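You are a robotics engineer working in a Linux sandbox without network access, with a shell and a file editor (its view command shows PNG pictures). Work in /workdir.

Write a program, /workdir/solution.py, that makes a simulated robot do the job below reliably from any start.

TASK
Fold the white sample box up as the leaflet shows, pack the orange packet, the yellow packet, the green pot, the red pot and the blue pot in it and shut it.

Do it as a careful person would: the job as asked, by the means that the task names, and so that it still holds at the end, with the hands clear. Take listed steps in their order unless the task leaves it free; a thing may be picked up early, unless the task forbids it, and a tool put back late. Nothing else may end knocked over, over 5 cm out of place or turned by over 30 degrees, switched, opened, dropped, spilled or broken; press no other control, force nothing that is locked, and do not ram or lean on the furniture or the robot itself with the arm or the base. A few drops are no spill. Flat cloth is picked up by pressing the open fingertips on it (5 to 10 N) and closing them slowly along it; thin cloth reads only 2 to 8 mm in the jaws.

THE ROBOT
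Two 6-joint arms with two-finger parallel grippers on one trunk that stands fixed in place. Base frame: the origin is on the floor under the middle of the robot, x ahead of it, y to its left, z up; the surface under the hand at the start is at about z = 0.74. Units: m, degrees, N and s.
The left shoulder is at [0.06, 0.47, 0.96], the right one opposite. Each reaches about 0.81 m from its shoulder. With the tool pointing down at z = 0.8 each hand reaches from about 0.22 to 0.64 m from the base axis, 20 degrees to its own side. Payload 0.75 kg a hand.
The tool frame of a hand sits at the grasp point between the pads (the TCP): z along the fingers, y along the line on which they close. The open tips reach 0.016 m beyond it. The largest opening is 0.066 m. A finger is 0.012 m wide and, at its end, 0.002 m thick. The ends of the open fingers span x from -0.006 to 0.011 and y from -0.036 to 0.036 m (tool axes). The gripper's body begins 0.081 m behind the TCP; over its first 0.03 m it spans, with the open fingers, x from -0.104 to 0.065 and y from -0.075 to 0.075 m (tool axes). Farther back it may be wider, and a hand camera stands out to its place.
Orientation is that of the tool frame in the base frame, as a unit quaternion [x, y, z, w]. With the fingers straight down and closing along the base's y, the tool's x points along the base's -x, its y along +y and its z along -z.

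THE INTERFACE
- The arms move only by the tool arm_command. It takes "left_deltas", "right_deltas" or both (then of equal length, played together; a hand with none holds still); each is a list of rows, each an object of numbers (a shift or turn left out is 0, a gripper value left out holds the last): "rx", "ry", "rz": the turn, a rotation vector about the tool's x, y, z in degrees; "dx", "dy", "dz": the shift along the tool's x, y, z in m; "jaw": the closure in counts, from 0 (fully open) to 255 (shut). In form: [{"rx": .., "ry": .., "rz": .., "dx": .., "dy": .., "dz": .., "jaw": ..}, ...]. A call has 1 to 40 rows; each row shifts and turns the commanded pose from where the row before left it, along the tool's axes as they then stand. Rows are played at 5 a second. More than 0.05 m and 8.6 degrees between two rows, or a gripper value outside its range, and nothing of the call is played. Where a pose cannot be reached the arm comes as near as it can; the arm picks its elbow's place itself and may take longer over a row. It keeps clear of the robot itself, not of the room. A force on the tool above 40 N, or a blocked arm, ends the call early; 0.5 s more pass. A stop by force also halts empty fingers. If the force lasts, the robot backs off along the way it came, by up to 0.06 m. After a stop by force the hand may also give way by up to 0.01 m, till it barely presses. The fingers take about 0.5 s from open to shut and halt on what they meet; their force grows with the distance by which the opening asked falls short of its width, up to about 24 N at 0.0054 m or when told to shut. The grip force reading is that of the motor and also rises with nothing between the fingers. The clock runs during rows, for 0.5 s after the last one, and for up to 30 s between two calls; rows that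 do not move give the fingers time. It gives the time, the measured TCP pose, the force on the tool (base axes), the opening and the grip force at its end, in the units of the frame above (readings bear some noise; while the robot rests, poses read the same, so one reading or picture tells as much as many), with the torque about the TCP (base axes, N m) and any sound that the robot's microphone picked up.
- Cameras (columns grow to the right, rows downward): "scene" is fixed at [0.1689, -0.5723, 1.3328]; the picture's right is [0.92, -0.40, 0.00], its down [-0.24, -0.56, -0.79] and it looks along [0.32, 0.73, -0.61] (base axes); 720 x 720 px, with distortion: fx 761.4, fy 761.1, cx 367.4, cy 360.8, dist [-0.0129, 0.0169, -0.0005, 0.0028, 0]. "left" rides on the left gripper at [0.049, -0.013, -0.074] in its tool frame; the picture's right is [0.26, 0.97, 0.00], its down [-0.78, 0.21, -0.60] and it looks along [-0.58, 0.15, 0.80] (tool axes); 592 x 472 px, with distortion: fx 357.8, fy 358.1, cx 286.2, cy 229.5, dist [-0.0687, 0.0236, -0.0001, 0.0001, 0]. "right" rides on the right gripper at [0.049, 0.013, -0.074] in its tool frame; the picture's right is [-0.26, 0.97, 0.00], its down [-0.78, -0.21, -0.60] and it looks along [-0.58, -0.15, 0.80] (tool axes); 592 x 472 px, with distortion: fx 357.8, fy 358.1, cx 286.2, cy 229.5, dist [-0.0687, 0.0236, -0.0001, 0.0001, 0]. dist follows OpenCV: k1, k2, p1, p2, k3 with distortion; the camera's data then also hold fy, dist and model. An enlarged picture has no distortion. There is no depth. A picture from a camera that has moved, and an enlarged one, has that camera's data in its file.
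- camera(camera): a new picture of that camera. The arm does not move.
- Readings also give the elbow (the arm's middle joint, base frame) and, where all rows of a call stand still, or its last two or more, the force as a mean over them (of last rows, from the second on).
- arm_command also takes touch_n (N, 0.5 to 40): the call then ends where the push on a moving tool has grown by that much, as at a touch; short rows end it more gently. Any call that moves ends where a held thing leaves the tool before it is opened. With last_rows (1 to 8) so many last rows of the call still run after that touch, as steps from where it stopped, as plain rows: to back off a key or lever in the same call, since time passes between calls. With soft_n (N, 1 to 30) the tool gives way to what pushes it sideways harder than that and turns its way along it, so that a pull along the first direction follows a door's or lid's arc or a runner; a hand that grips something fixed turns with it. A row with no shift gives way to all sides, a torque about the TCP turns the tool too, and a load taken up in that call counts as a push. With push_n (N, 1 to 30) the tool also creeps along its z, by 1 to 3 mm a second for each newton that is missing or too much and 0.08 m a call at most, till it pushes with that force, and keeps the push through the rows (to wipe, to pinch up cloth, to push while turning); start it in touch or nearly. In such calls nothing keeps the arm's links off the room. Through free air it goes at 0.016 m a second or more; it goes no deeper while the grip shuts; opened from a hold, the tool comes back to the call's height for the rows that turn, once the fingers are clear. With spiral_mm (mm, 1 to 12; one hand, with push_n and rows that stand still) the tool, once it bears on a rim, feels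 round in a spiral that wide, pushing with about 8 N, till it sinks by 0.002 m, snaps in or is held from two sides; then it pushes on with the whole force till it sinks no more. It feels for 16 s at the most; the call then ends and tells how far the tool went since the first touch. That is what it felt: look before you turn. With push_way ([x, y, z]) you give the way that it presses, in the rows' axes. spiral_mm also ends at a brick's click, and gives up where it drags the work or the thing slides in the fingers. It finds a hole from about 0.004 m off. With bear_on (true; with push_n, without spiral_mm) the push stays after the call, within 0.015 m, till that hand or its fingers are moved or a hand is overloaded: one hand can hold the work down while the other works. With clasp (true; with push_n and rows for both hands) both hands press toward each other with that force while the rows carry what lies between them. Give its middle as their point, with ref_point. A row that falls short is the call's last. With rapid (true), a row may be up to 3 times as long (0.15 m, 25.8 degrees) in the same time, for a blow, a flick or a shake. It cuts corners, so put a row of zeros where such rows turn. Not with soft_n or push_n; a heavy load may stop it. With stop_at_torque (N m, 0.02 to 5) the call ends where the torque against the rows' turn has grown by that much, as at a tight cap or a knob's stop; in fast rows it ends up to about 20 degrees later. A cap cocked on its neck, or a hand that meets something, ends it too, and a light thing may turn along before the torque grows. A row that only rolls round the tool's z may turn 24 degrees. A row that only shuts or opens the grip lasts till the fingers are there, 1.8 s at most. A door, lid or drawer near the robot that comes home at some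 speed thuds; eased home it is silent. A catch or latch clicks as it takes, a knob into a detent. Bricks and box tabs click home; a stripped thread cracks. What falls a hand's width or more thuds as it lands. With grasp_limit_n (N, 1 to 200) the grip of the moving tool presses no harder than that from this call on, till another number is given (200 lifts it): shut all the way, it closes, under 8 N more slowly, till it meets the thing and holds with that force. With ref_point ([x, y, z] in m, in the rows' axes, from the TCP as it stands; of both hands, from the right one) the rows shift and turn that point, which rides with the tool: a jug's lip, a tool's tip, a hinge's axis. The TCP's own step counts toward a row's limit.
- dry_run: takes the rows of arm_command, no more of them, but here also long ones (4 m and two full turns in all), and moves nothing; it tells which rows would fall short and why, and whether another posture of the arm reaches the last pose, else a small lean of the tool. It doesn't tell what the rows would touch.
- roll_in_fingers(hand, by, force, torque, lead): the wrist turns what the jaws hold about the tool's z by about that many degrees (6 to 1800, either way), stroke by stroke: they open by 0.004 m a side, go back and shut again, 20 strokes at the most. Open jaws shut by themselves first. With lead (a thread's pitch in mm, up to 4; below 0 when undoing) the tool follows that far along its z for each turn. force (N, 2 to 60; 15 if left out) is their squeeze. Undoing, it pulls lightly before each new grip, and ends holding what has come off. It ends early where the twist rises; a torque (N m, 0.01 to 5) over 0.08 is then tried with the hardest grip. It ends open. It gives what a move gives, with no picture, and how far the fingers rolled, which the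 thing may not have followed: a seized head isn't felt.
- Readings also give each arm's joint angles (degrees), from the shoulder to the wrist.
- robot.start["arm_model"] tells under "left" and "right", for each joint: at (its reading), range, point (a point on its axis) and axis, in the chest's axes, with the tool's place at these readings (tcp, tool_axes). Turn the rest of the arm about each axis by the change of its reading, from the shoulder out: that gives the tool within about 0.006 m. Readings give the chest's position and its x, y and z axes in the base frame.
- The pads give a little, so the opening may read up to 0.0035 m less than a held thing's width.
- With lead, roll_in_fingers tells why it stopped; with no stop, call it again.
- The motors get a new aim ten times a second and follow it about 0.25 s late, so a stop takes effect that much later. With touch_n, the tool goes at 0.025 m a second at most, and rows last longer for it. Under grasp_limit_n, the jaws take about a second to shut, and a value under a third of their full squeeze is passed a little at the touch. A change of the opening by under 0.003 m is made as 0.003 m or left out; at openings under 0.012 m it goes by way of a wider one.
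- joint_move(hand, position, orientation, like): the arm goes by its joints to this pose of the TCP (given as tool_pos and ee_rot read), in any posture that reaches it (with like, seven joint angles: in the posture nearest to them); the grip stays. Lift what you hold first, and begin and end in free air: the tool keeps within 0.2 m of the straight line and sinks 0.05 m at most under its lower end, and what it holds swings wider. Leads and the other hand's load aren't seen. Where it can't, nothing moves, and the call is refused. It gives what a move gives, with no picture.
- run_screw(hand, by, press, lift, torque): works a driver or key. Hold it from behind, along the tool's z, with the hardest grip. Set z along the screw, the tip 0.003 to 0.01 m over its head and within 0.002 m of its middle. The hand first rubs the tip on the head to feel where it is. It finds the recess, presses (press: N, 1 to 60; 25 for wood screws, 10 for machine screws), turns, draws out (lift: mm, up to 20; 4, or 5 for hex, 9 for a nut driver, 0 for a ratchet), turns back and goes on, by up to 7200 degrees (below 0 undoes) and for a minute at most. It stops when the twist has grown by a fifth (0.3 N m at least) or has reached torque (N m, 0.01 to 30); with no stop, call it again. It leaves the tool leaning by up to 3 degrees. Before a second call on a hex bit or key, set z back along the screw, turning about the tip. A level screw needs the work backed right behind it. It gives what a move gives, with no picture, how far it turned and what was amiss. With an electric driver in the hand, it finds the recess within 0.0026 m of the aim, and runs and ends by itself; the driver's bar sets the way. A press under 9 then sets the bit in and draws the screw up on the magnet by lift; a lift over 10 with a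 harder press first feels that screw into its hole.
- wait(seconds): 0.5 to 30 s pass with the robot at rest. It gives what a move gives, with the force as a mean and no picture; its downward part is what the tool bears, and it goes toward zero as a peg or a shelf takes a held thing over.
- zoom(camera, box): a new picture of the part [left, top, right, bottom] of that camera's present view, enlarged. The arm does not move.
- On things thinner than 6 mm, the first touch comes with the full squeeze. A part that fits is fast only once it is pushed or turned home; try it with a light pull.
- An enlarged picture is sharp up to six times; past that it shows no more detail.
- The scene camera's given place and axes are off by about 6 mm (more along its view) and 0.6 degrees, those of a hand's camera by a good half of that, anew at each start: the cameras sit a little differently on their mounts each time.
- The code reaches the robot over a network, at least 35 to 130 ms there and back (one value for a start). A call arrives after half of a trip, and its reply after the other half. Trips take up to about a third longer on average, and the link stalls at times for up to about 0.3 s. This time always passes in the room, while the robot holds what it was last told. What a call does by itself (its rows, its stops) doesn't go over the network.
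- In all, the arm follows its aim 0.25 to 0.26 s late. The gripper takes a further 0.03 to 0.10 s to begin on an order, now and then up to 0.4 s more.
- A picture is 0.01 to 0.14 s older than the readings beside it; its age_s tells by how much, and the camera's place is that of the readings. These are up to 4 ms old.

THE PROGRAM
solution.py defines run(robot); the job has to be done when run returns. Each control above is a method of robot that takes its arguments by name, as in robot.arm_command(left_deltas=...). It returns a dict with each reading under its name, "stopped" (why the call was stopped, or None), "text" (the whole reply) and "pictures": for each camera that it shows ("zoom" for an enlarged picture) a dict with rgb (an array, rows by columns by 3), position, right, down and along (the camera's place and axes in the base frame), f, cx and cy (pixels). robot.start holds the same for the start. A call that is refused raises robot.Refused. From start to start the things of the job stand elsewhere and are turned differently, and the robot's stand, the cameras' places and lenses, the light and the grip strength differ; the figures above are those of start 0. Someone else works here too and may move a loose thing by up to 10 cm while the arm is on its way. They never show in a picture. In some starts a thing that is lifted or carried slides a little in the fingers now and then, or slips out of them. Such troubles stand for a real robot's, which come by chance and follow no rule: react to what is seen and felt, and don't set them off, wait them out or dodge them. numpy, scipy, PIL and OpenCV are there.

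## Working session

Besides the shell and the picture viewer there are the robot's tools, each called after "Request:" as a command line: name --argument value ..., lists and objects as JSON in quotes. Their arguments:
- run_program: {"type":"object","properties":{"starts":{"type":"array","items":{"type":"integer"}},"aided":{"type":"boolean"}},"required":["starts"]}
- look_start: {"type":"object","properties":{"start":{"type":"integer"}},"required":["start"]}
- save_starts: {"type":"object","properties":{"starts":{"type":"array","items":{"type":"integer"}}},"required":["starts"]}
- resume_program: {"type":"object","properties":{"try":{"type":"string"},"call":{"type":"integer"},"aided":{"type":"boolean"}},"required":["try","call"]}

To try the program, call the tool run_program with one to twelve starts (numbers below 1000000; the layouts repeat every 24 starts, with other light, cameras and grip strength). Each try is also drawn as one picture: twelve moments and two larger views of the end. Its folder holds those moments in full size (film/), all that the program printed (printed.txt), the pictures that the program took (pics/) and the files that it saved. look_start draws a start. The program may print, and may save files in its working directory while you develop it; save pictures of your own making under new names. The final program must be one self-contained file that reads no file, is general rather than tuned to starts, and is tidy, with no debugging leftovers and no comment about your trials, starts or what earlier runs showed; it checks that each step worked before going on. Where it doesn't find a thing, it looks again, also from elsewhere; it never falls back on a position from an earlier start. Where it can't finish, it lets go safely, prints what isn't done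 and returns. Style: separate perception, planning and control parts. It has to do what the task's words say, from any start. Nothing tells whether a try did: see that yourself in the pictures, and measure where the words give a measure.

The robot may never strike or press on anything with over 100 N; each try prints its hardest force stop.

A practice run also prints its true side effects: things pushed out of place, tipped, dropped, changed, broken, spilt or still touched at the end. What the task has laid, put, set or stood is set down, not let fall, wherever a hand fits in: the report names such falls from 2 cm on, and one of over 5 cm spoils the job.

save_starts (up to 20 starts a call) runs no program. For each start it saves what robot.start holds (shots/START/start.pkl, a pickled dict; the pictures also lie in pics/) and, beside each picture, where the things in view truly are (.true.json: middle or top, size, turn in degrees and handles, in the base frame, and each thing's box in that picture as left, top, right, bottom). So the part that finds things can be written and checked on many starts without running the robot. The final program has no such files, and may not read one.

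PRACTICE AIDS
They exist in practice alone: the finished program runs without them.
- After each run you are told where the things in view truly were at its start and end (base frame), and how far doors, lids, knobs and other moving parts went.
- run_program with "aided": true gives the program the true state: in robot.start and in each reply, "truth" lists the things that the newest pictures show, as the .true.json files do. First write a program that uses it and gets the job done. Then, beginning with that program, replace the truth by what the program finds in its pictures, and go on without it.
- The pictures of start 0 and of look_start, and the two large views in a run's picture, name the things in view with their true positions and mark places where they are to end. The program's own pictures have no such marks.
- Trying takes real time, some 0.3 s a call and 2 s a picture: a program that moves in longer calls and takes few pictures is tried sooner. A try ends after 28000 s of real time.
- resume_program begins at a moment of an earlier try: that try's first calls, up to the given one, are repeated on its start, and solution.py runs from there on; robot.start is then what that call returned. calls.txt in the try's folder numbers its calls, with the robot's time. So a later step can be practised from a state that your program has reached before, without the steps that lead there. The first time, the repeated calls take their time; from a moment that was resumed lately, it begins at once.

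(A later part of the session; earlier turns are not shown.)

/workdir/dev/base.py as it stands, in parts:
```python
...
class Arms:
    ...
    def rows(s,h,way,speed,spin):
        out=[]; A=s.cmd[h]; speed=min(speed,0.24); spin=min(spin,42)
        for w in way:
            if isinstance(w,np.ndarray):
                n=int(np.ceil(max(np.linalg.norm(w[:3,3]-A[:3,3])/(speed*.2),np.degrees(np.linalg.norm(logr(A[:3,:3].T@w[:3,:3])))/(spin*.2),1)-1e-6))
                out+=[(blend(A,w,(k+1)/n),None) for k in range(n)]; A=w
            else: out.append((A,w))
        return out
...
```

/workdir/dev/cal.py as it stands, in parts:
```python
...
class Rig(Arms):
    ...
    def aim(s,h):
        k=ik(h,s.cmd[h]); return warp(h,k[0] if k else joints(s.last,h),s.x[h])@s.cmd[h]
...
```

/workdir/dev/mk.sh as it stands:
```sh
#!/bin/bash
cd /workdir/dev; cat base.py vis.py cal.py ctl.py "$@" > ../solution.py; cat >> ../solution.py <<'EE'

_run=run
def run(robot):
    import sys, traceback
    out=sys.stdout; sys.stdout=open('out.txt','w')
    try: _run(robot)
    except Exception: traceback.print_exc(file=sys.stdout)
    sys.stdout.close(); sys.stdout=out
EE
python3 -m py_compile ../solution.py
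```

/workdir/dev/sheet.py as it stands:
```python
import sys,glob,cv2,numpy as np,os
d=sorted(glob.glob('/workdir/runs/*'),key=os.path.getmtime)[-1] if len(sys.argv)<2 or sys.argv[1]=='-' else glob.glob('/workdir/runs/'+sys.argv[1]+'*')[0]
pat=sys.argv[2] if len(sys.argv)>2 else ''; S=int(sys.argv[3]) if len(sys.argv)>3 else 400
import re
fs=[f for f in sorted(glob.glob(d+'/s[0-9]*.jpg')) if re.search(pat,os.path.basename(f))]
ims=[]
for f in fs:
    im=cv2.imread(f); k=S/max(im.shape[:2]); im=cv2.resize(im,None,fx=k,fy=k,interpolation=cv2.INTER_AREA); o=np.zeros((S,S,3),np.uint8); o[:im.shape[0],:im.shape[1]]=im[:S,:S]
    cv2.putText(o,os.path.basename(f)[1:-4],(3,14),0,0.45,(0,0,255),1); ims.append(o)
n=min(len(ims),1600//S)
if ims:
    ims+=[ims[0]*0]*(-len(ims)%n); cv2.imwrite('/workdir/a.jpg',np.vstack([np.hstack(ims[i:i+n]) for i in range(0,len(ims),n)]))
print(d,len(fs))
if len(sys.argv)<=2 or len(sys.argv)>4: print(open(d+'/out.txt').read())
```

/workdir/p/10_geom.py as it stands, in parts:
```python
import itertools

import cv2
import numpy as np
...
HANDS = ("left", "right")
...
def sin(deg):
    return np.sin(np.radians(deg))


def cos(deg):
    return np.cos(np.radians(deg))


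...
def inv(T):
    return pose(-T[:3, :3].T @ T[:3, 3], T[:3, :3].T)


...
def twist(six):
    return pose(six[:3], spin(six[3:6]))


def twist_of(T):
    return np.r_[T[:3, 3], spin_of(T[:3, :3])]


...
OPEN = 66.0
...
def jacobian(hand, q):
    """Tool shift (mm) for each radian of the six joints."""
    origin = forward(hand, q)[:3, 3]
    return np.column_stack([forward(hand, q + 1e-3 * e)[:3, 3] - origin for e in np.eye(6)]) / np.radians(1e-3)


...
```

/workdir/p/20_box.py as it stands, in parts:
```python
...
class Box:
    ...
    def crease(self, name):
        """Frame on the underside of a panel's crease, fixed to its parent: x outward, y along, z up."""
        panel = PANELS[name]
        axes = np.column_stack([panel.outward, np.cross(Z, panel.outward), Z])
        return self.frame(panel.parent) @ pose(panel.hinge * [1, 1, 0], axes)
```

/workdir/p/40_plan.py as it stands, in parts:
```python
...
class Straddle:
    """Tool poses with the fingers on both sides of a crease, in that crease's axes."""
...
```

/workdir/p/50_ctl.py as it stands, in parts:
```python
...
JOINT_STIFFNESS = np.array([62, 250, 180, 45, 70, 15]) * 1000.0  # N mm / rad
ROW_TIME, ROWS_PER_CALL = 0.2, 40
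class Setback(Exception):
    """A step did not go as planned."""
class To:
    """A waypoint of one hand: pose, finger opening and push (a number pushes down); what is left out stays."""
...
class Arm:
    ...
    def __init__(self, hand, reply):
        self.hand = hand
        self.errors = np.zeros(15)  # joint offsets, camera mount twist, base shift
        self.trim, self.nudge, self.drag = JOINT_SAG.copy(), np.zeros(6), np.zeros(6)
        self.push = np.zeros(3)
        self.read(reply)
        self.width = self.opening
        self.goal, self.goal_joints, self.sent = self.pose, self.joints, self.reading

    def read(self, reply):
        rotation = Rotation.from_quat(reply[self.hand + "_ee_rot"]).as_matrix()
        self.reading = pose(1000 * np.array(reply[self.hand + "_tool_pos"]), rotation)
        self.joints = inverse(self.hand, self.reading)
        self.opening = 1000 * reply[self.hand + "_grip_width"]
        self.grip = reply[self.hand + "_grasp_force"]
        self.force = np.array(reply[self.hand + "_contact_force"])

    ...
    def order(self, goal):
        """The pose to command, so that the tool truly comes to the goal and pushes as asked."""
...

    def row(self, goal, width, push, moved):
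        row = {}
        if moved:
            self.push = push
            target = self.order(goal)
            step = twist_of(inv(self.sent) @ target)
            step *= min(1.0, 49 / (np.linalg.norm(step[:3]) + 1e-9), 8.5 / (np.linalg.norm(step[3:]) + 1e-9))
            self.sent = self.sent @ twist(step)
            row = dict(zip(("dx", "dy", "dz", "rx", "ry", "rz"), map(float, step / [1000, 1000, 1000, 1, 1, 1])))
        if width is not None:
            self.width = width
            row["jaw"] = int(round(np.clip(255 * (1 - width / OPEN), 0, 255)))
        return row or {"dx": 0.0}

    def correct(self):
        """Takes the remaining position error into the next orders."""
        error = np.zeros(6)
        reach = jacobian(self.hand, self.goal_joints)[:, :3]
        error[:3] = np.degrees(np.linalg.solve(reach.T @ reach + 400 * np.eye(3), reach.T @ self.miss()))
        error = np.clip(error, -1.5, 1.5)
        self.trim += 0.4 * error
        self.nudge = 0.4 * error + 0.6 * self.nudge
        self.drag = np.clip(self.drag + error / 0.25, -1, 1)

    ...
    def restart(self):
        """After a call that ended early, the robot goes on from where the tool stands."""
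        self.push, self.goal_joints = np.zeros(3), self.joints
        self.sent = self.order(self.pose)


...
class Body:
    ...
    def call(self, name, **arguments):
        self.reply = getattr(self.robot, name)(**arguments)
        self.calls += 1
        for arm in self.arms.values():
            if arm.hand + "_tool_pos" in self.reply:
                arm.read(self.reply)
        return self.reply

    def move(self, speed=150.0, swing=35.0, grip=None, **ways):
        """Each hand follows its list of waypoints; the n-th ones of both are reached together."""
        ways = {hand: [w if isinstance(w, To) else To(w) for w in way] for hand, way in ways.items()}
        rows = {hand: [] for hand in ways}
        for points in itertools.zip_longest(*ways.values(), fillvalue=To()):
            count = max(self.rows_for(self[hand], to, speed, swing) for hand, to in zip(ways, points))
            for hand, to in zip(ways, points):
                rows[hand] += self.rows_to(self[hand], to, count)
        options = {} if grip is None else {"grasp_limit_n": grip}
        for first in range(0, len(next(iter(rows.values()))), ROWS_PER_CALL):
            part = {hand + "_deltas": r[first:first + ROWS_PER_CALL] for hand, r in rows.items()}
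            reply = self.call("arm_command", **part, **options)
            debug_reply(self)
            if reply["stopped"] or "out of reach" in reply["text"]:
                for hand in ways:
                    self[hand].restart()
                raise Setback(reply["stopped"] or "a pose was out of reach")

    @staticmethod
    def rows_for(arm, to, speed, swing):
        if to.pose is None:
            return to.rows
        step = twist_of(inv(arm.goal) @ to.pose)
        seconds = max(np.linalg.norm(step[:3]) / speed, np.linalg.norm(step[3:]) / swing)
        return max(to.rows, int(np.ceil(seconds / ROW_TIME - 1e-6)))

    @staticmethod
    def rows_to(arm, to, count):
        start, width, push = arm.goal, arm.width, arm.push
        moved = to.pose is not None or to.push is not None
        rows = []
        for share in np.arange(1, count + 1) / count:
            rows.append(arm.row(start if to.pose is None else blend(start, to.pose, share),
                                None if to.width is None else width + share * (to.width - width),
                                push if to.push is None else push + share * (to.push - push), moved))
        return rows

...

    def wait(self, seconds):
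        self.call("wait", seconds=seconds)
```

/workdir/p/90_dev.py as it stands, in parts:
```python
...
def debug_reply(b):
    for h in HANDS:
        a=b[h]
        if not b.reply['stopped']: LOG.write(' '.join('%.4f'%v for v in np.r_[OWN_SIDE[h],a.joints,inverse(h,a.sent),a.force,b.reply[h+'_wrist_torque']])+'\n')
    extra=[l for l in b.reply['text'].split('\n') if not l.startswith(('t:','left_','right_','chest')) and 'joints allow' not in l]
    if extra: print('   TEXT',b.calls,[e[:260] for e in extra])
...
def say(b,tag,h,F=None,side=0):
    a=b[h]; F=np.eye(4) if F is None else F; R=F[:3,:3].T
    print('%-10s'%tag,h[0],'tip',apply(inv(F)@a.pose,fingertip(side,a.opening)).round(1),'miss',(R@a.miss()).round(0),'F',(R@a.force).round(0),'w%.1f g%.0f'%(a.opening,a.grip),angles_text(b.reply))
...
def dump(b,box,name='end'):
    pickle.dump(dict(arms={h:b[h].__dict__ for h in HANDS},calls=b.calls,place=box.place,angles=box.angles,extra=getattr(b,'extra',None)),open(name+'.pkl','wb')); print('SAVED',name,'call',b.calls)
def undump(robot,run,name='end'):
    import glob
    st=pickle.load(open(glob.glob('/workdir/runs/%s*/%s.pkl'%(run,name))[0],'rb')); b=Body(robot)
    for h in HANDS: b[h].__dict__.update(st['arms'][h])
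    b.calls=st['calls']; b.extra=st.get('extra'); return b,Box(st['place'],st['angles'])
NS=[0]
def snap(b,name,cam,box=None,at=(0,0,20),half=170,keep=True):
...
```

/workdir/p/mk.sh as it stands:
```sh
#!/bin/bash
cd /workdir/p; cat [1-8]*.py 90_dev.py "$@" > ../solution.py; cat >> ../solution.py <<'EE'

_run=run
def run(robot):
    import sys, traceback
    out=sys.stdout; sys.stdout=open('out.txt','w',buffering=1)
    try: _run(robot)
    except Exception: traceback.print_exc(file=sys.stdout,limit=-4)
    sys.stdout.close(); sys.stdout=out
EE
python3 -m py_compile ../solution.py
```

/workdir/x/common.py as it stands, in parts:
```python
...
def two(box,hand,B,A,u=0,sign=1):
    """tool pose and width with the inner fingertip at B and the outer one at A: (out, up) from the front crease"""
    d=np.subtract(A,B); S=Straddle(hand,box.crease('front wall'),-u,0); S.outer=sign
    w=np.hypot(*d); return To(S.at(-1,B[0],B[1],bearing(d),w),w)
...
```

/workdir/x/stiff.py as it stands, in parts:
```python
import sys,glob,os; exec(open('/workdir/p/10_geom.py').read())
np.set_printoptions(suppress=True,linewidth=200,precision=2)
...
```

View /workdir/a.jpg

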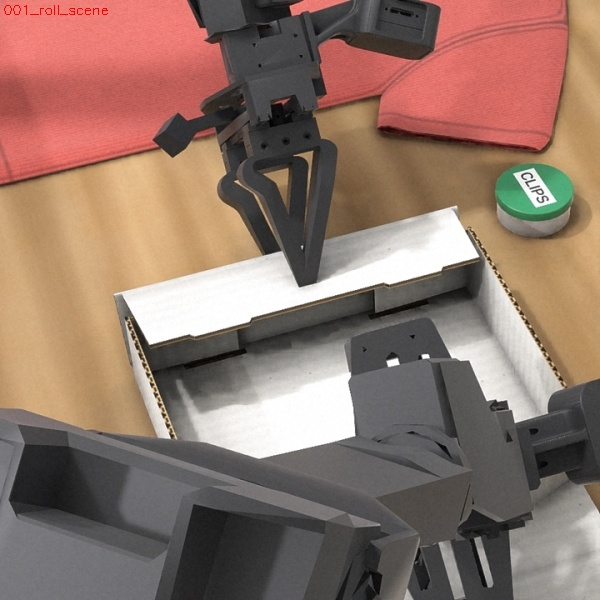

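View /workdir/start0/pics/000_scene.png

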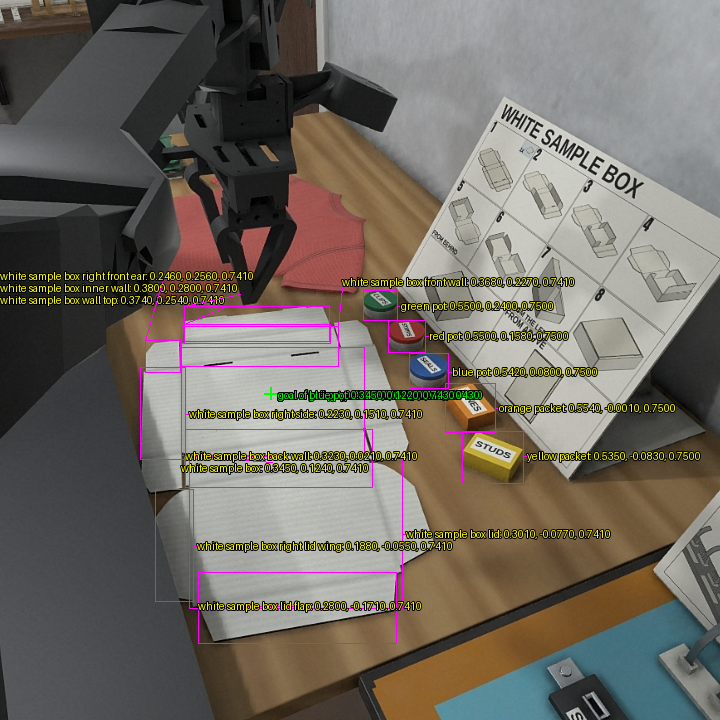

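```bash
cd /workdir/x; cat > e13.py <<'E'
def run(robot):
    b,box=undump(robot,'044'); h='left'; mv=lambda *way,**k: b.move(left=list(way),**k)
    S=Straddle(h,box.crease('front wall'),0,0); C=S.crease
    A=lambda fw: (1.5/sin(fw)+19.5*cos(fw)/sin(fw),21)
    def P(B,fw,f=0,**k):
        t=two(box,h,B,A(fw)); t.push=-f*Z; t.rows=2; return t
    for B,fw,f in (((-14,54),64,3),((-19,54),72,3),((-24,54.5),78,3),((-29,55),84,3),((-32,55),88,3),((-32,52),88,7),((-32,56),88,2),((-32,52),88,7),((-32,56),88,2),((-32,50),88,7),((-31,43),88,7)):
        mv(P(B,fw,f),To(),speed=30); say(b,'%d,%d,%d'%(*B,fw),h,C,-S.outer)
    snap(b,'roll','scene',box,(0,80,30)); dump(b,box,'mid')
    for B,fw,f in (((-28,34),88,5),((-22,26),89,3),((-14,21),90,0)):
        mv(P(B,fw,f),To(),speed=30); say(b,'%d,%d,%d'%(*B,fw),h,C,-S.outer)
    snap(b,'roll','scene',box,(0,80,30)); dump(b,box)
E
cd /workdir/p; ./mk.sh ../x/common.py ../x/e13.py
```

```text
(no output)
```

Request:
resume_program --try "044_start6" --call 245 --aided true

```text
start 6: the program ran to its end; ended at 484 s after 6 calls; force stops 0; side effects: sample box is still touched; sample box front is still touched; sample box inner is still touched; picture: runs/045_start6/film.png
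truly, at the start (base frame, m): white sample box middle [0.389, 0.011, 0.741], turned -177.0 degrees; orange packet middle [0.598, -0.048, 0.75], turned -99.0 degrees; white sample box inside top [0.389, 0.01, 0.743], turned -177.0 degrees; yellow packet middle [0.607, -0.196, 0.75], turned -97.0 degrees; green pot middle [0.554, 0.194, 0.75], turned -89.0 degrees; red pot middle [0.6, 0.108, 0.75], turned -102.0 degrees; blue pot middle [0.596, 0.031, 0.75], turned -80.0 degrees; white sample box wall top middle [0.382, 0.144, 0.741], turned to -0.0 degrees (shut 90.0, open 0.0); white sample box inner wall middle [0.38, 0.171, 0.741], turned to 0.0 degrees (shut 90.0, open 0.0); white sample box front wall middle [0.383, 0.117, 0.741], turned to -0.0 degrees (shut 90.0, open 0.0); white sample box right front ear middle [0.258, 0.112, 0.741], turned to -0.0 degrees (shut 90.0, open 0.0); white sample box back wall middle [0.395, -0.094, 0.741], turned to -0.0 degrees (shut 90.0, open 0.0); white sample box right back ear middle [0.27, -0.101, 0.741], turned to 0.0 degrees (shut 90.0, open 0.0); white sample box lid middle [0.401, -0.195, 0.741], turned to 0.0 degrees (shut 90.0, open 0.0); white sample box right lid wing middle [0.286, -0.204, 0.741], turned to 0.0 degrees (shut 90.0, open 0.0); white sample box right side middle [0.264, 0.004, 0.741], turned to 0.0 degrees (shut 90.0, open 0.0)
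truly, at the end (base frame, m): white sample box middle [0.391, 0.067, 0.741], turned -180.0 degrees; orange packet middle [0.598, -0.048, 0.75], turned -99.0 degrees; white sample box inside top [0.391, 0.065, 0.743], turned -180.0 degrees; yellow packet middle [0.607, -0.196, 0.75], turned -97.0 degrees; green pot middle [0.555, 0.194, 0.75], turned -89.0 degrees; red pot middle [0.6, 0.108, 0.75], turned -102.0 degrees; blue pot middle [0.596, 0.031, 0.75], turned -80.0 degrees; white sample box wall top middle [0.391, 0.155, 0.789], turned to 93.8 degrees (shut 90.0, open 0.0); white sample box inner wall middle [0.391, 0.128, 0.788], turned to 11.2 degrees (shut 90.0, open 0.0); white sample box front wall middle [0.391, 0.154, 0.765], turned to 78.0 degrees (shut 90.0, open 0.0); white sample box back wall middle [0.391, -0.039, 0.742], turned to 0.0 degrees (shut 90.0, open 0.0); white sample box left front ear middle [0.463, 0.146, 0.766], turned to 88.9 degrees (shut 90.0, open 0.0); white sample box right front ear middle [0.318, 0.146, 0.766], turned to 88.9 degrees (shut 90.0, open 0.0); white sample box right back ear middle [0.315, -0.021, 0.765], turned to 69.8 degrees (shut 90.0, open 0.0); white sample box left back ear middle [0.467, -0.021, 0.765], turned to 68.5 degrees (shut 90.0, open 0.0); white sample box left side middle [0.492, 0.067, 0.766], turned to 89.9 degrees (shut 90.0, open 0.0)
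truly, parts that move: white sample box wall top turns from 90 (shut) to 0 (open) degrees: -0 at the start, -0 to 99 on the way, 93.8 at the end; white sample box inner wall turns from 90 (shut) to 0 (open) degrees: 0 at the start, 0 to 11.6 on the way, 11.2 at the end; white sample box front wall turns from 90 (shut) to 0 (open) degrees: -0 at the start, -0 to 78 on the way, 78 at the end; white sample box right front ear turns from 90 (shut) to 0 (open) degrees: -0 at the start, -0 to 95.5 on the way, 88.9 at the end; white sample box back wall turns from 90 (shut) to 0 (open) degrees: -0 at the start, -0 to -0 on the way, 0 at the end; white sample box right back ear turns from 90 (shut) to 0 (open) degrees: 0 at the start, 0 to 69.8 on the way, 69.8 at the end; white sample box lid turns from 90 (shut) to 0 (open) degrees: 0 at the start, 0 to 0 on the way, 0 at the end; white sample box right lid wing turns from 90 (shut) to 0 (open) degrees: 0 at the start, 0 to 0 on the way, 0 at the end
```

```bash
cd /workdir; python3 dev/sheet.py - '' 500 1
```

```text
/workdir/runs/045_start6 0
-14,54,64  l tip [-12.2  -2.4  52.8] miss [-2.  2.  1.] F [-0. -1.  4.] w42.0 g1 WT=98 IW=9 FW=64 EFF=88 ENF=88 ENB=70 EFB=68 SN=90 @390,67,1,0
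-19,54,72  l tip [-14.4  -2.2  52.1] miss [-5.  2.  2.] F [4. 3. 3.] w42.3 g1 WT=98 IW=9 FW=66 EFF=90 ENF=90 ENB=70 EFB=68 SN=90 @390,67,1,0
-24,54,78  l tip [-20.2  -4.9  53. ] miss [-4.  4.  1.] F [ 2.  0. -0.] w44.7 g1 WT=93 IW=9 FW=73 EFF=90 ENF=90 ENB=70 EFB=68 SN=89 @390,67,1,0
-29,55,84  l tip [-24.2  -4.7  52.1] miss [-5.  4.  2.] F [ 4.  0. -0.] w46.8 g2 WT=93 IW=10 FW=75 EFF=90 ENF=90 ENB=70 EFB=68 SN=89 @390,67,1,0
-32,55,88  l tip [-27.1  -4.3  50.7] miss [-5.  4.  3.] F [ 4.  1. -4.] w47.7 g6 WT=92 IW=11 FW=78 EFF=89 ENF=89 ENB=70 EFB=68 SN=89 @391,67,1,0
   TEXT 251 ['stopped in row 3 (left hand): the held thing left the tool; the commanded pose is now the measured one']
Traceback (most recent call last):
  File "solution.py", line 602, in run
    try: _run(robot)
         ~~~~^^^^^^^
  File "solution.py", line 592, in run
    mv(P(B,fw,f),To(),speed=30); say(b,'%d,%d,%d'%(*B,fw),h,C,-S.outer)
    ~~^^^^^^^^^^^^^^^^^^^^^^^^^
  File "solution.py", line 586, in <lambda>
    b,box=undump(robot,'044'); h='left'; mv=lambda *way,**k: b.move(left=list(way),**k)
                                                             ~~~~~~^^^^^^^^^^^^^^^^^^^^
  File "solution.py", line 388, in move
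    raise Setback(reply["stopped"] or "a pose was out of reach")
<run_path>.Setback: stopped in row 3 (left hand): the held thing left the tool; the commanded pose is now the measured one
```

```bash
cd /workdir/p; python3 - <<'E'
s=open('50_ctl.py').read()
old=s[s.index('    def row(self, goal, width, push, moved):'):s.index('    def correct(self):')]
new='''    def aim(self, goal, width, push, moved):
        """The order and the jaw value of the next row."""
        if moved:
            self.push = push
            self.target = self.order(goal)
        if width is None:
            return self.target, {}
        self.width = width
        return self.target, {"jaw": int(round(np.clip(255 * (1 - width / OPEN), 0, 255)))}

    def row(self, target, jaw):
        step = twist_of(inv(self.sent) @ target)
        if np.abs(step).max() < 1e-3:
            return jaw or {"dx": 0.0}
        step *= min(1.0, 49 / (np.linalg.norm(step[:3]) + 1e-9), 8.5 / (np.linalg.norm(step[3:]) + 1e-9))
        self.sent = self.sent @ twist(step)
        return dict(zip(("dx", "dy", "dz", "rx", "ry", "rz"), map(float, step / [1000, 1000, 1000, 1, 1, 1]))) | jaw

'''
s=s.replace(old,new)
s=s.replace("self.goal, self.goal_joints, self.sent = self.pose, self.joints, self.reading","self.goal, self.goal_joints = self.pose, self.joints\n        self.sent = self.target = self.reading")
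s=s.replace("        self.sent = self.order(self.pose)\n","        self.sent = self.target = self.order(self.pose)\n")
old=s[s.index('        options = {} if grip is None'):s.index('    @staticmethod\n    def rows_for')]
new='''        options = {} if grip is None else {"grasp_limit_n": grip}
        done, total = 0, len(next(iter(rows.values())))
        while done < total:
            part = {hand + "_deltas": [self[hand].row(*row) for row in r[done:done + ROWS_PER_CALL]] for hand, r in rows.items()}
            reply = self.call("arm_command", **part, **options)
            debug_reply(self)
            stop = reply["stopped"] or ""
            if "left the tool" in stop and not carrying:
                done += int(re.search(r"\\d+", stop).group())
                for hand in ways:
                    self[hand].sent = self[hand].reading
            elif stop or "out of reach" in reply["text"]:
                for hand in ways:
                    self[hand].restart()
                raise Setback(stop or "a pose was out of reach")
            else:
                done += ROWS_PER_CALL

'''
s=s.replace(old,new)
s=s.replace("swing=35.0, grip=None, **ways","swing=35.0, grip=None, carrying=False, **ways")
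s=s.replace("rows.append(arm.row(start","rows.append(arm.aim(start")
s=s.replace('''    def wait(self, seconds):''','''    def insist(self, hand, limit, directions=np.eye(3), tolerance=1.0, tries=4):
        """Pushes harder, up to a limit, till a hand that meets resistance is at its goal in these directions."""
        arm = self[hand]
        for _ in range(tries):
            miss = directions @ arm.miss()
            if np.linalg.norm(miss) < tolerance:
                return True
            J = directions @ jacobian(hand, arm.goal_joints)
            push = arm.push + np.linalg.solve(J / JOINT_STIFFNESS @ J.T, miss) @ directions
            self.move(**{hand: [To(push=push * min(1.0, limit / np.linalg.norm(push)), rows=2), To()]})
        return np.linalg.norm(directions @ arm.miss()) < tolerance

    def wait(self, seconds):''')
open('50_ctl.py','w').write(s)
s=open('10_geom.py').read().replace("import itertools\n","import itertools\nimport re\n"); open('10_geom.py','w').write(s)
s=open('90_dev.py').read().replace("    for h in HANDS: b[h].__dict__.update(st['arms'][h])\n","    for h in HANDS:\n        b[h].__dict__.update(st['arms'][h]); b[h].target=st['arms'][h].get('target',b[h].sent)\n"); open('90_dev.py','w').write(s)
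E
cd /workdir/x; cat > e13.py <<'E'
def run(robot):
    b,box=undump(robot,'044'); h='left'; mv=lambda *way,**k: b.move(left=list(way),**k)
    S=Straddle(h,box.crease('front wall'),0,0); C=S.crease
    A=lambda fw: (1.5/sin(fw)+19.5*cos(fw)/sin(fw),21)
    def P(B,fw,f=0,**k):
        t=two(box,h,B,A(fw)); t.push=b[h].push*[1,1,0]-f*Z; t.rows=2; return t
    def go(B,fw,f):
        mv(P(B,fw,f),To(),speed=30); b.insist(h,16,C[:3,:2].T,tries=2); say(b,'%d,%d,%d'%(*B,fw),h,C,-S.outer); print('      push',b[h].push.round(1),'right F',b['right'].force)
    b[h].push[:2]=0
    for k in (((-14,54),64,3),((-24,54.5),78,3),((-31,55),88,3),((-31,52),88,7),((-31,56),88,2),((-31,50),88,7),((-31,43),88,7)): go(*k)
    snap(b,'roll','scene',box,(0,80,30)); dump(b,box,'mid')
    for k in (((-28,34),88,5),((-22,26),89,3),((-14,21),90,0)): go(*k)
    snap(b,'roll','scene',box,(0,80,30)); dump(b,box)
E
cd /workdir/p; ./mk.sh ../x/common.py ../x/e13.py
```

```text
(no output)
```

Request:
resume_program --try "044_start6" --call 245 --aided true

```text
start 6: the program ran to its end; ended at 517 s after 32 calls; force stops 0; side effects: sample box front is still touched; sample box inner is still touched; picture: runs/046_start6/film.png
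truly, at the start (base frame, m): white sample box middle [0.389, 0.011, 0.741], turned -177.0 degrees; orange packet middle [0.598, -0.048, 0.75], turned -99.0 degrees; white sample box inside top [0.389, 0.01, 0.743], turned -177.0 degrees; yellow packet middle [0.607, -0.196, 0.75], turned -97.0 degrees; green pot middle [0.554, 0.194, 0.75], turned -89.0 degrees; red pot middle [0.6, 0.108, 0.75], turned -102.0 degrees; blue pot middle [0.596, 0.031, 0.75], turned -80.0 degrees; white sample box wall top middle [0.382, 0.144, 0.741], turned to -0.0 degrees (shut 90.0, open 0.0); white sample box inner wall middle [0.38, 0.171, 0.741], turned to 0.0 degrees (shut 90.0, open 0.0); white sample box front wall middle [0.383, 0.117, 0.741], turned to -0.0 degrees (shut 90.0, open 0.0); white sample box right front ear middle [0.258, 0.112, 0.741], turned to -0.0 degrees (shut 90.0, open 0.0); white sample box back wall middle [0.395, -0.094, 0.741], turned to -0.0 degrees (shut 90.0, open 0.0); white sample box right back ear middle [0.27, -0.101, 0.741], turned to 0.0 degrees (shut 90.0, open 0.0); white sample box lid middle [0.401, -0.195, 0.741], turned to 0.0 degrees (shut 90.0, open 0.0); white sample box right lid wing middle [0.286, -0.204, 0.741], turned to 0.0 degrees (shut 90.0, open 0.0); white sample box right side middle [0.264, 0.004, 0.741], turned to 0.0 degrees (shut 90.0, open 0.0)
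truly, at the end (base frame, m): white sample box middle [0.394, 0.065, 0.741], turned 179.0 degrees; orange packet middle [0.598, -0.048, 0.75], turned -99.0 degrees; white sample box inside top [0.394, 0.063, 0.743], turned 179.0 degrees; yellow packet middle [0.607, -0.196, 0.75], turned -97.0 degrees; green pot middle [0.555, 0.194, 0.75], turned -89.0 degrees; red pot middle [0.6, 0.108, 0.75], turned -102.0 degrees; blue pot middle [0.596, 0.031, 0.75], turned -80.0 degrees; white sample box wall top middle [0.395, 0.144, 0.789], turned to 96.3 degrees (shut 90.0, open 0.0); white sample box inner wall middle [0.395, 0.132, 0.767], turned to 62.9 degrees (shut 90.0, open 0.0); white sample box front wall middle [0.395, 0.147, 0.766], turned to 88.7 degrees (shut 90.0, open 0.0); white sample box back wall middle [0.393, -0.041, 0.741], turned to 0.0 degrees (shut 90.0, open 0.0); white sample box right front ear middle [0.322, 0.144, 0.766], turned to 89.5 degrees (shut 90.0, open 0.0); white sample box right back ear middle [0.317, -0.022, 0.765], turned to 69.6 degrees (shut 90.0, open 0.0); white sample box left back ear middle [0.469, -0.024, 0.765], turned to 68.3 degrees (shut 90.0, open 0.0); white sample box right side middle [0.292, 0.066, 0.766], turned to 90.0 degrees (shut 90.0, open 0.0); white sample box left side middle [0.495, 0.064, 0.766], turned to 90.0 degrees (shut 90.0, open 0.0)
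truly, parts that move: white sample box wall top turns from 90 (shut) to 0 (open) degrees: -0 at the start, -0 to 98.3 on the way, 96.3 at the end; white sample box inner wall turns from 90 (shut) to 0 (open) degrees: 0 at the start, 0 to 62.9 on the way, 62.9 at the end; white sample box front wall turns from 90 (shut) to 0 (open) degrees: -0 at the start, -0 to 90.6 on the way, 88.7 at the end; white sample box right front ear turns from 90 (shut) to 0 (open) degrees: -0 at the start, -0 to 93 on the way, 89.5 at the end; white sample box back wall turns from 90 (shut) to 0 (open) degrees: -0 at the start, -0 to -0 on the way, 0 at the end; white sample box right back ear turns from 90 (shut) to 0 (open) degrees: 0 at the start, 0 to 69.8 on the way, 69.6 at the end; white sample box lid turns from 90 (shut) to 0 (open) degrees: 0 at the start, 0 to 0 on the way, 0 at the end; white sample box right lid wing turns from 90 (shut) to 0 (open) degrees: 0 at the start, 0 to 0 on the way, 0 at the end
```

```bash
cd /workdir; python3 dev/sheet.py - '' 500 1
```

```text
/workdir/runs/046_start6 2
-14,54,64  l tip [-11.3  -2.1  52.6] miss [-3.  1.  1.] F [ 0. -4.  3.] w42.0 g1 WT=98 IW=8 FW=66 EFF=88 ENF=88 ENB=70 EFB=68 SN=90 @390,67,1,0
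      push [-0.2 -2.2 -3. ] right F [-2.  -3.2 29.5]
-24,54,78  l tip [-25.5  -2.   54.9] miss [ 2.  2. -1.] F [ 5. -1. -1.] w43.5 g4 WT=78 FW=90 IW=4 EFF=91 ENF=91 ENB=70 EFB=68 SN=89 @391,67,1,0
      push [-0.4 -3.8 -3. ] right F [-2.  -2.9 28.9]
-31,55,88  l tip [-31.1  -3.2  53.8] miss [-0.  3.  1.] F [-0. -0.  1.] w48.6 g0 WT=82 FW=89 IW=5 EFF=90 ENF=90 ENB=70 EFB=68 SN=89 @392,64,1,0
      push [-1.5 -2.6 -3. ] right F [0.2 0.4 2.1]
-31,52,88  l tip [-32.1   0.7  46.8] miss [ 1. -1.  5.] F [1. 1. 2.] w45.9 g0 WT=95 FW=87 IW=7 ENF=89 EFF=89 ENB=70 EFB=68 SN=90 @392,63,1,0
      push [ 0.6 -7.1 -7. ] right F [-1.1 -1.2  0.7]
-31,56,88  l tip [-32.8   1.7  49.8] miss [ 2. -2.  5.] F [-3. -1.  4.] w46.8 g2 WT=92 FW=84 IW=7 ENF=89 EFF=89 ENB=70 EFB=68 SN=89 @392,60,1,0
      push [ 0.1 -4.4 -2. ] right F [ 0.5 -0.3  0.4]
-31,50,88  l tip [-32.8  -0.2  46.4] miss [2. 0. 3.] F [1. 2. 3.] w44.1 g1 WT=95 FW=85 IW=9 ENF=89 EFF=89 ENB=70 EFB=68 SN=90 @392,62,1,0
      push [ 1.9 -5.3 -7. ] right F [-0.1  0.3  0.3]
   TEXT 264 ['stopped in row 3 (left hand): the held thing left the tool; the commanded pose is now the measured one']
-31,43,88  l tip [-33.1   0.6  41.8] miss [ 2. -1.  1.] F [-3. -5.  1.] w39.9 g1 WT=92 FW=86 IW=22 ENF=89 EFF=89 ENB=70 EFB=68 SN=90 @392,60,2,0
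      push [ 0.6 -3.2 -7. ] right F [0.4 0.1 1. ]
SAVED mid call 268
   TEXT 269 ['stopped in row 3 (left hand): the held thing left the tool; the commanded pose is now the measured one']
-28,34,88  l tip [-29.6   2.   33.8] miss [ 2. -2.  0.] F [1. 3. 7.] w31.5 g2 WT=97 FW=88 IW=33 ENF=90 EFF=90 EFB=68 ENB=70 SF=90 @390,61,1,0
      push [ 1.5 -1.7 -5. ] right F [ 0.2  0.4 -0.1]
   TEXT 272 ['stopped in row 3 (left hand): the held thing left the tool; the commanded pose is now the measured one']
-22,26,89  l tip [-20.9  -0.6  25.3] miss [-1.  0.  1.] F [1. 2. 5.] w23.1 g4 WT=96 FW=88 IW=54 ENF=90 EFF=90 EFB=68 ENB=70 SF=90 @392,64,2,0
      push [ 1.7 -0.7 -3. ] right F [ 0.   0.4 -0.5]
-14,21,90  l tip [-15.7  -3.3  24.1] miss [ 0.  3. -3.] F [2. 1. 9.] w18.3 g20 WT=96 IW=63 FW=89 ENF=90 EFF=90 ENB=70 EFB=68 SN=90 @394,65,1,-1
      push [-1.   0.7  0. ] right F [0.2 0.3 0.3]
SAVED end call 277
```

```bash
cd /workdir; grep '^-1' runs/046_start6/joints.txt | awk '{print NR, $2,$3,$4,$5,$6,$7,"|",$8,$9,$10,$11,$12,$13,"|",$14,$15,$16}' | head -12; sed -n 244,256p runs/046_start6/calls.txt | cut -c1-250
```

```text
1 46.1182 47.9633 85.1184 62.0872 31.0396 -2.3800 | 45.9559 51.3895 85.9069 61.3864 31.1981 -2.9299 | -2.4000 -4.3000 30.1000
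2 46.1182 47.9633 85.1184 62.0872 31.0396 -2.3800 | 45.9559 51.3895 85.9069 61.3864 31.1981 -2.9299 | -2.0000 -3.1000 29.0000
3 46.1182 47.9633 85.1184 62.0872 31.0396 -2.3800 | 45.9559 51.3895 85.9069 61.3864 31.1981 -2.9299 | -2.0000 -3.2000 29.5000
4 46.1014 47.9629 85.1192 62.0859 31.0502 -2.3920 | 45.9559 51.3895 85.9069 61.3864 31.1981 -2.9299 | -2.6000 -3.2000 29.2000
5 46.0846 47.9625 85.1201 62.0847 31.0609 -2.4039 | 45.9559 51.3895 85.9069 61.3864 31.1981 -2.9299 | -2.4000 -2.8000 29.7000
6 46.0763 47.9522 85.1427 62.1018 31.0604 -2.4304 | 45.9559 51.3895 85.9069 61.3864 31.1981 -2.9299 | -2.0000 -2.9000 28.9000
7 46.0763 47.9522 85.1427 62.1018 31.0604 -2.4304 | 45.9559 51.3895 85.9069 61.3864 31.1981 -2.9299 | -2.4000 -2.9000 28.7000
8 46.0763 47.9522 85.1427 62.1018 31.0604 -2.4304 | 45.9559 51.3895 85.9069 61.3864 31.1981 -2.9299 | -3.1000 -3.7000 29.0000
9 46.0143 47.9133 85.1609 62.2778 31.0773 -2.5126 | 45.9559 51.3895 85.9069 61.3864 31.1981 -2.9299 | 0.2000 0.4000 2.1000
10 46.0349 47.8895 85.2116 62.3275 30.9837 -2.6991 | 45.9559 51.3895 85.9069 61.3864 31.1981 -2.9299 | -0.5000 -1.1000 0.2000
11 46.0349 47.8895 85.2116 62.3275 30.9837 -2.6991 | 45.9559 51.3895 85.9069 61.3864 31.1981 -2.9299 | 0.3000 0.0000 0.0000
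12 45.9844 47.8751 85.2171 62.3084 31.0205 -2.7170 | 45.9559 51.3895 85.9069 61.3864 31.1981 -2.9299 | -1.1000 -1.2000 0.7000
244 475.4 s camera
245 475.5 s zoom
246 476.7 s arm_command
247 478.4 s arm_command
248 479.6 s arm_command
249 481.2 s arm_command
250 483.2 s arm_command
251 484.9 s arm_command
252 486.1 s arm_command
253 487.8 s arm_command
254 489.4 s arm_command
255 490.6 s arm_command
256 491.8 s arm_command
```

View /workdir/a.jpg

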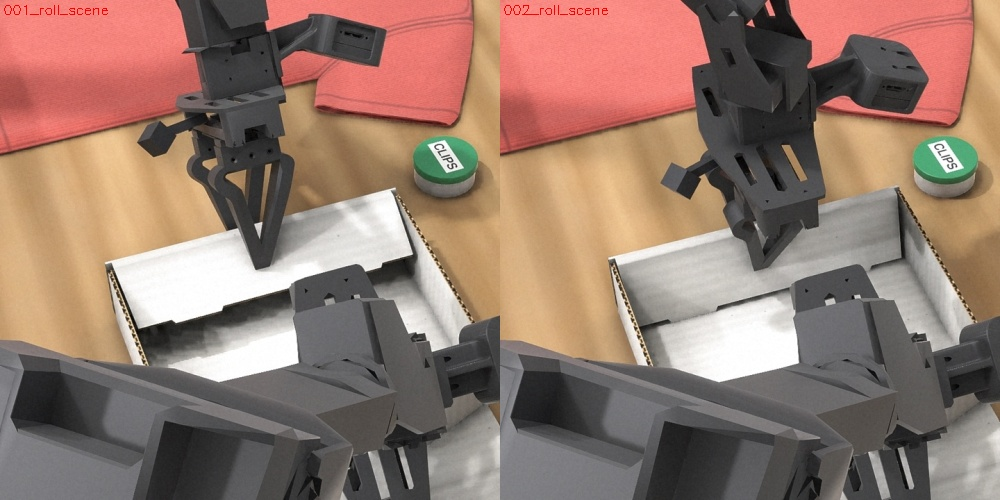

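```bash
cd /workdir; sed -n 212,222p runs/046_start6/calls.txt; for r in 042 043 044; do echo $r; grep '^-1' runs/${r}_start6/joints.txt | awk '{printf "%.0f ", $16}'; echo; grep '^1' runs/${r}_start6/joints.txt | awk '{printf "%.0f ", $16}'; echo; done; ls runs/046_start6; grep -v '^[0-9 -]' runs/046_start6/printed.txt | head
```

```text
212 422.9 s camera
213 425.9 s arm_command
214 428.6 s arm_command
215 430.2 s arm_command
216 431.1 s arm_command
217 432.7 s arm_command
218 434.1 s arm_command
219 435.0 s arm_command
220 437.8 s arm_command
221 440.3 s arm_command
222 443.7 s arm_command
042
-0 0 0 1 0 1 1 0 1 1 -3 -2 1 2 2 -2 -1 -1 -1 -0 2 30 26 26 26 27 26 28 26 26 26 28 27 27 27 28 27 28 27 27 27 28 27 27 27 28 27 27 28 28 28 28 -3 -0 0 0 -0 -1 0 0 -1 -1 -0 -0 -0 0 -0 -1 -0 0 0 -1 1 -0 -1 0 0 0 -0 
2 1 1 31 30 30 29 29 28 27 27 27 27 28 28 27 27 -2 -3 -0 -2 -1 -0 0 1 -1 -2 -2 -1 -1 1 -3 -2 1 2 1 2 -3 1 1 0 -0 -2 0 -3 -1 1 -1 -1 -2 -3 -3 -2 -2 -2 0 0 0 1 0 0 25 12 20 22 22 25 -2 -1 0 2 2 1 26 22 24 26 -2 -0 
043
-1 1 2 2 27 29 30 30 29 28 27 28 29 28 28 29 28 28 29 28 28 29 27 
2 1 1 1 2 2 1 -5 -1 -3 5 9 -3 1 -2 -3 2 1 2 5 8 3 28 
044
27 28 28 28 27 28 28 28 30 28 26 28 27 30 27 
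2 -2 -3 2 6 10 10 11 -0 -0 14 0 19 2 18 
calls.txt
end.pkl
film
film.png
joints.txt
mid.pkl
out.txt
pics
printed.txt
s001_roll_scene.jpg
s002_roll_scene.jpg
solution.py
```

```bash
cd /workdir/p; sed -i "s/ and 'joints allow' not in l\]/ and not (len(l)<int(os.environ.get('LL',60)) and 'joints allow' in l)]/" 90_dev.py; grep -n "extra=\[" 90_dev.py; cd ../x; python3 - <<'E'
s=open('e13.py').read()
s=s.replace("    for k in (((-14,54),64,3),((-24,54.5),78,3),((-31,55),88,3),","    for k in (((-14,54),64,3),((-24,54.5),78,3),((-31,55),88,3)): go(*k)\n    print(b.reply['text']); return\n    for k in (((-14,54),64,3),((-24,54.5),78,3),((-31,55),88,3),")
open('e13b.py','w').write(s)
E
cd ../p; ./mk.sh ../x/common.py ../x/e13b.py
```

```text
10:    extra=[l for l in b.reply['text'].split('\n') if not l.startswith(('t:','left_','right_','chest')) and not (len(l)<int(os.environ.get('LL',60)) and 'joints allow' in l)]
```

Request:
resume_program --try "044_start6" --call 245 --aided true

```text
start 6: the program ran to its end; ended at 488 s after 9 calls; force stops 0; side effects: sample box is still touched; sample box front is still touched; sample box inner is still touched; picture: runs/047_start6/film.png
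truly, at the start (base frame, m): white sample box middle [0.389, 0.011, 0.741], turned -177.0 degrees; orange packet middle [0.598, -0.048, 0.75], turned -99.0 degrees; white sample box inside top [0.389, 0.01, 0.743], turned -177.0 degrees; yellow packet middle [0.607, -0.196, 0.75], turned -97.0 degrees; green pot middle [0.554, 0.194, 0.75], turned -89.0 degrees; red pot middle [0.6, 0.108, 0.75], turned -102.0 degrees; blue pot middle [0.596, 0.031, 0.75], turned -80.0 degrees; white sample box wall top middle [0.382, 0.144, 0.741], turned to -0.0 degrees (shut 90.0, open 0.0); white sample box inner wall middle [0.38, 0.171, 0.741], turned to 0.0 degrees (shut 90.0, open 0.0); white sample box front wall middle [0.383, 0.117, 0.741], turned to -0.0 degrees (shut 90.0, open 0.0); white sample box right front ear middle [0.258, 0.112, 0.741], turned to -0.0 degrees (shut 90.0, open 0.0); white sample box back wall middle [0.395, -0.094, 0.741], turned to -0.0 degrees (shut 90.0, open 0.0); white sample box right back ear middle [0.27, -0.101, 0.741], turned to 0.0 degrees (shut 90.0, open 0.0); white sample box lid middle [0.401, -0.195, 0.741], turned to 0.0 degrees (shut 90.0, open 0.0); white sample box right lid wing middle [0.286, -0.204, 0.741], turned to 0.0 degrees (shut 90.0, open 0.0); white sample box right side middle [0.264, 0.004, 0.741], turned to 0.0 degrees (shut 90.0, open 0.0)
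truly, at the end (base frame, m): white sample box middle [0.391, 0.067, 0.741], turned -180.0 degrees; orange packet middle [0.598, -0.048, 0.75], turned -99.0 degrees; white sample box inside top [0.391, 0.065, 0.743], turned -180.0 degrees; yellow packet middle [0.607, -0.196, 0.75], turned -97.0 degrees; green pot middle [0.555, 0.194, 0.75], turned -89.0 degrees; red pot middle [0.6, 0.108, 0.75], turned -102.0 degrees; blue pot middle [0.596, 0.031, 0.75], turned -80.0 degrees; white sample box wall top middle [0.391, 0.144, 0.79], turned to 83.0 degrees (shut 90.0, open 0.0); white sample box front wall middle [0.391, 0.148, 0.766], turned to 90.5 degrees (shut 90.0, open 0.0); white sample box inner wall middle [0.391, 0.117, 0.791], turned to 4.8 degrees (shut 90.0, open 0.0); white sample box back wall middle [0.391, -0.039, 0.742], turned to 0.0 degrees (shut 90.0, open 0.0); white sample box left front ear middle [0.463, 0.144, 0.766], turned to 91.1 degrees (shut 90.0, open 0.0); white sample box right front ear middle [0.318, 0.144, 0.766], turned to 91.0 degrees (shut 90.0, open 0.0); white sample box right back ear middle [0.314, -0.021, 0.766], turned to 69.8 degrees (shut 90.0, open 0.0); white sample box left back ear middle [0.468, -0.021, 0.766], turned to 68.5 degrees (shut 90.0, open 0.0); white sample box right side middle [0.289, 0.067, 0.766], turned to 88.9 degrees (shut 90.0, open 0.0)
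truly, parts that move: white sample box wall top turns from 90 (shut) to 0 (open) degrees: -0 at the start, -0 to 98.3 on the way, 83 at the end; white sample box inner wall turns from 90 (shut) to 0 (open) degrees: 0 at the start, 0 to 11.6 on the way, 4.8 at the end; white sample box front wall turns from 90 (shut) to 0 (open) degrees: -0 at the start, -0 to 90.5 on the way, 90.5 at the end; white sample box right front ear turns from 90 (shut) to 0 (open) degrees: -0 at the start, -0 to 92.2 on the way, 91 at the end; white sample box back wall turns from 90 (shut) to 0 (open) degrees: -0 at the start, -0 to -0 on the way, 0 at the end; white sample box right back ear turns from 90 (shut) to 0 (open) degrees: 0 at the start, 0 to 69.8 on the way, 69.8 at the end; white sample box lid turns from 90 (shut) to 0 (open) degrees: 0 at the start, 0 to 0 on the way, 0 at the end; white sample box right lid wing turns from 90 (shut) to 0 (open) degrees: 0 at the start, 0 to 0 on the way, 0 at the end
```

```bash
cd /workdir; python3 dev/sheet.py - '' 500 1
```

```text
/workdir/runs/047_start6 0
   TEXT 246 ["left joints allow a turn about the tool's z of: [120.0, -220.0]"]
   TEXT 247 ["left joints allow a turn about the tool's z of: [120.0, -220.0]"]
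   TEXT 248 ["left joints allow a turn about the tool's z of: [120.0, -220.0]"]
-14,54,64  l tip [-11.3  -2.1  52.4] miss [-3.  1.  2.] F [ 1. -3.  4.] w42.0 g1 WT=98 IW=8 FW=66 EFF=88 ENF=88 ENB=70 EFB=68 SN=90 @390,67,1,0
      push [-0.2 -2.2 -3. ] right F [-1.9 -3.4 29.5]
   TEXT 249 ["left joints allow a turn about the tool's z of: [130.0, -220.0]"]
   TEXT 250 ["left joints allow a turn about the tool's z of: [130.0, -220.0]"]
   TEXT 251 ["left joints allow a turn about the tool's z of: [130.0, -220.0]"]
-24,54,78  l tip [-25.1  -1.4  54.7] miss [ 1.  1. -1.] F [3. 1. 0.] w45.0 g2 WT=82 FW=87 IW=4 EFF=90 ENF=90 ENB=70 EFB=68 SN=88 @391,67,1,0
      push [-0.3 -3.3 -3. ] right F [-1.4 -3.6 28.7]
   TEXT 252 ["left joints allow a turn about the tool's z of: [130.0, -210.0]"]
   TEXT 253 ["left joints allow a turn about the tool's z of: [130.0, -210.0]"]
   TEXT 254 ["left joints allow a turn about the tool's z of: [130.0, -210.0]"]
-31,55,88  l tip [-29.8  -1.8  52.6] miss [-1.  2.  2.] F [ 7.  1. -4.] w46.8 g5 WT=83 FW=90 IW=5 EFF=91 ENF=91 ENB=70 EFB=68 SN=89 @391,67,1,0
      push [-1.4 -3.8 -3. ] right F [-2.7 -3.4 30.2]
t: 488.2
left_tool_pos: [0.405, 0.15, 0.793]
left_ee_rot: [-0.029, 0.919, -0.394, 0.006]
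left_contact_force: [-0.6, 6.7, -3.9]
left_wrist_torque: [0.18, -0.05, 0.12]
left_grip_width: 0.0468
left_grasp_force: 4.9
left_joint angles: [27.4, 33.0, 0.0, 113.0, 82.2, 39.3, -39.1]
left_elbow: [0.249, 0.372, 1.1791]
right_tool_pos: [0.3927, 0.0068, 0.7591]
right_ee_rot: [0.017, 0.938, 0.345, -0.011]
right_contact_force: [-2.7, -3.4, 30.2]
right_wrist_torque: [0.22, 0.06, 0.01]
right_grip_width: 0.0
right_grasp_force: 25.6
right_joint angles: [46.1, 48.1, 0.0, 85.0, 62.2, 31.1, -2.6]
right_elbow: [0.2431, -0.2809, 1.1159]
left joints allow a turn about the tool's z of: [130.0, -210.0]
chest position: [-0.0003, 0.0, 0.9599]
chest axes: [[1.0, 0.0, 0.0004], [0.0, 1.0, 0.0], [-0.0004, 0.0, 1.0]]
```

```bash
cd /workdir; grep '^1' runs/046_start6/joints.txt | awk '{printf "%d  ", NR+245; for(i=2;i<=7;i++) printf "%6.2f ", $i-$(i+6); print "|",$14,$15,$16}' | head -24; python3 -c "
from PIL import Image; im=Image.open('runs/046_start6/film.png'); print(im.size)"; ls runs/046_start6/film
```

```text
246   -0.04  -0.89  -1.03   0.43  -0.59  -1.06 | 0.7000 -0.1000 4.3000
247    0.44  -0.85  -0.81   0.04  -0.56  -0.73 | 1.7000 0.3000 4.8000
248    0.84  -0.83  -0.73   0.20  -0.66  -1.46 | 3.8000 0.4000 3.4000
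249    0.88   0.33  -0.10   1.35  -0.47  -1.86 | -1.5000 6.4000 0.3000
250    0.98   0.27  -0.16   1.17  -0.82  -1.45 | -2.4000 6.5000 0.9000
251    0.89   0.27  -0.53   0.92  -0.81  -1.20 | 0.6000 4.9000 -1.1000
252    1.36   0.71  -0.42   1.21  -0.21  -1.82 | -0.6000 6.3000 1.2000
253    1.03   0.69  -0.75   1.61  -0.37  -2.07 | 0.9000 3.5000 -0.9000
254    1.19   0.61  -0.91   1.38  -0.60  -2.07 | 0.5000 -0.1000 0.8000
255    1.43   0.64  -0.77   1.19  -0.17  -2.03 | -0.4000 -0.5000 4.6000
256    1.80   0.73  -0.59   1.58  -0.20  -1.80 | 0.0000 1.4000 3.8000
257    1.58   0.80  -0.71   2.05  -0.37  -2.55 | -0.7000 0.8000 1.8000
258    1.42   0.42  -1.40   1.73  -0.58  -1.98 | 1.0000 0.3000 3.5000
259    1.09   0.36  -1.36   1.35  -0.54  -2.07 | 2.8000 -2.2000 3.1000
260    0.77   0.31  -1.36   1.27  -0.43  -1.93 | 1.0000 -3.3000 3.6000
261    1.08   0.61  -0.73   1.91   0.43  -2.54 | -1.2000 1.5000 5.1000
262    0.84   0.71  -0.70   2.15   0.27  -2.30 | -3.1000 2.0000 5.2000
263    0.63   0.72  -0.79   1.86   0.05  -2.00 | -1.7000 0.9000 3.1000
264    0.71   0.42  -0.21  -0.41  -0.02   0.34 | 4.0000 -1.0000 2.8000
265    0.48   0.35  -0.30  -0.56  -0.00   0.20 | 5.2000 -2.5000 0.7000
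266    0.00  -1.16   0.26  -0.49  -0.33   0.05 | -3.2000 2.2000 6.5000
267   -0.31  -0.94   0.06  -0.48  -0.08  -0.15 | -3.0000 0.6000 6.7000
268   -0.41  -0.79   0.36   0.04  -0.44  -0.19 | -2.2000 1.1000 5.4000
269   -0.09  -0.92   0.61  -0.44  -0.62   0.50 | -5.5000 2.4000 3.4000
(1280, 1000)
00_475s.png
01_475s.png
02_501s.png
03_501s.png
04_501s.png
05_501s.png
06_505s.png
07_505s.png
08_505s.png
09_505s.png
10_517s.png
11_517s.png
```

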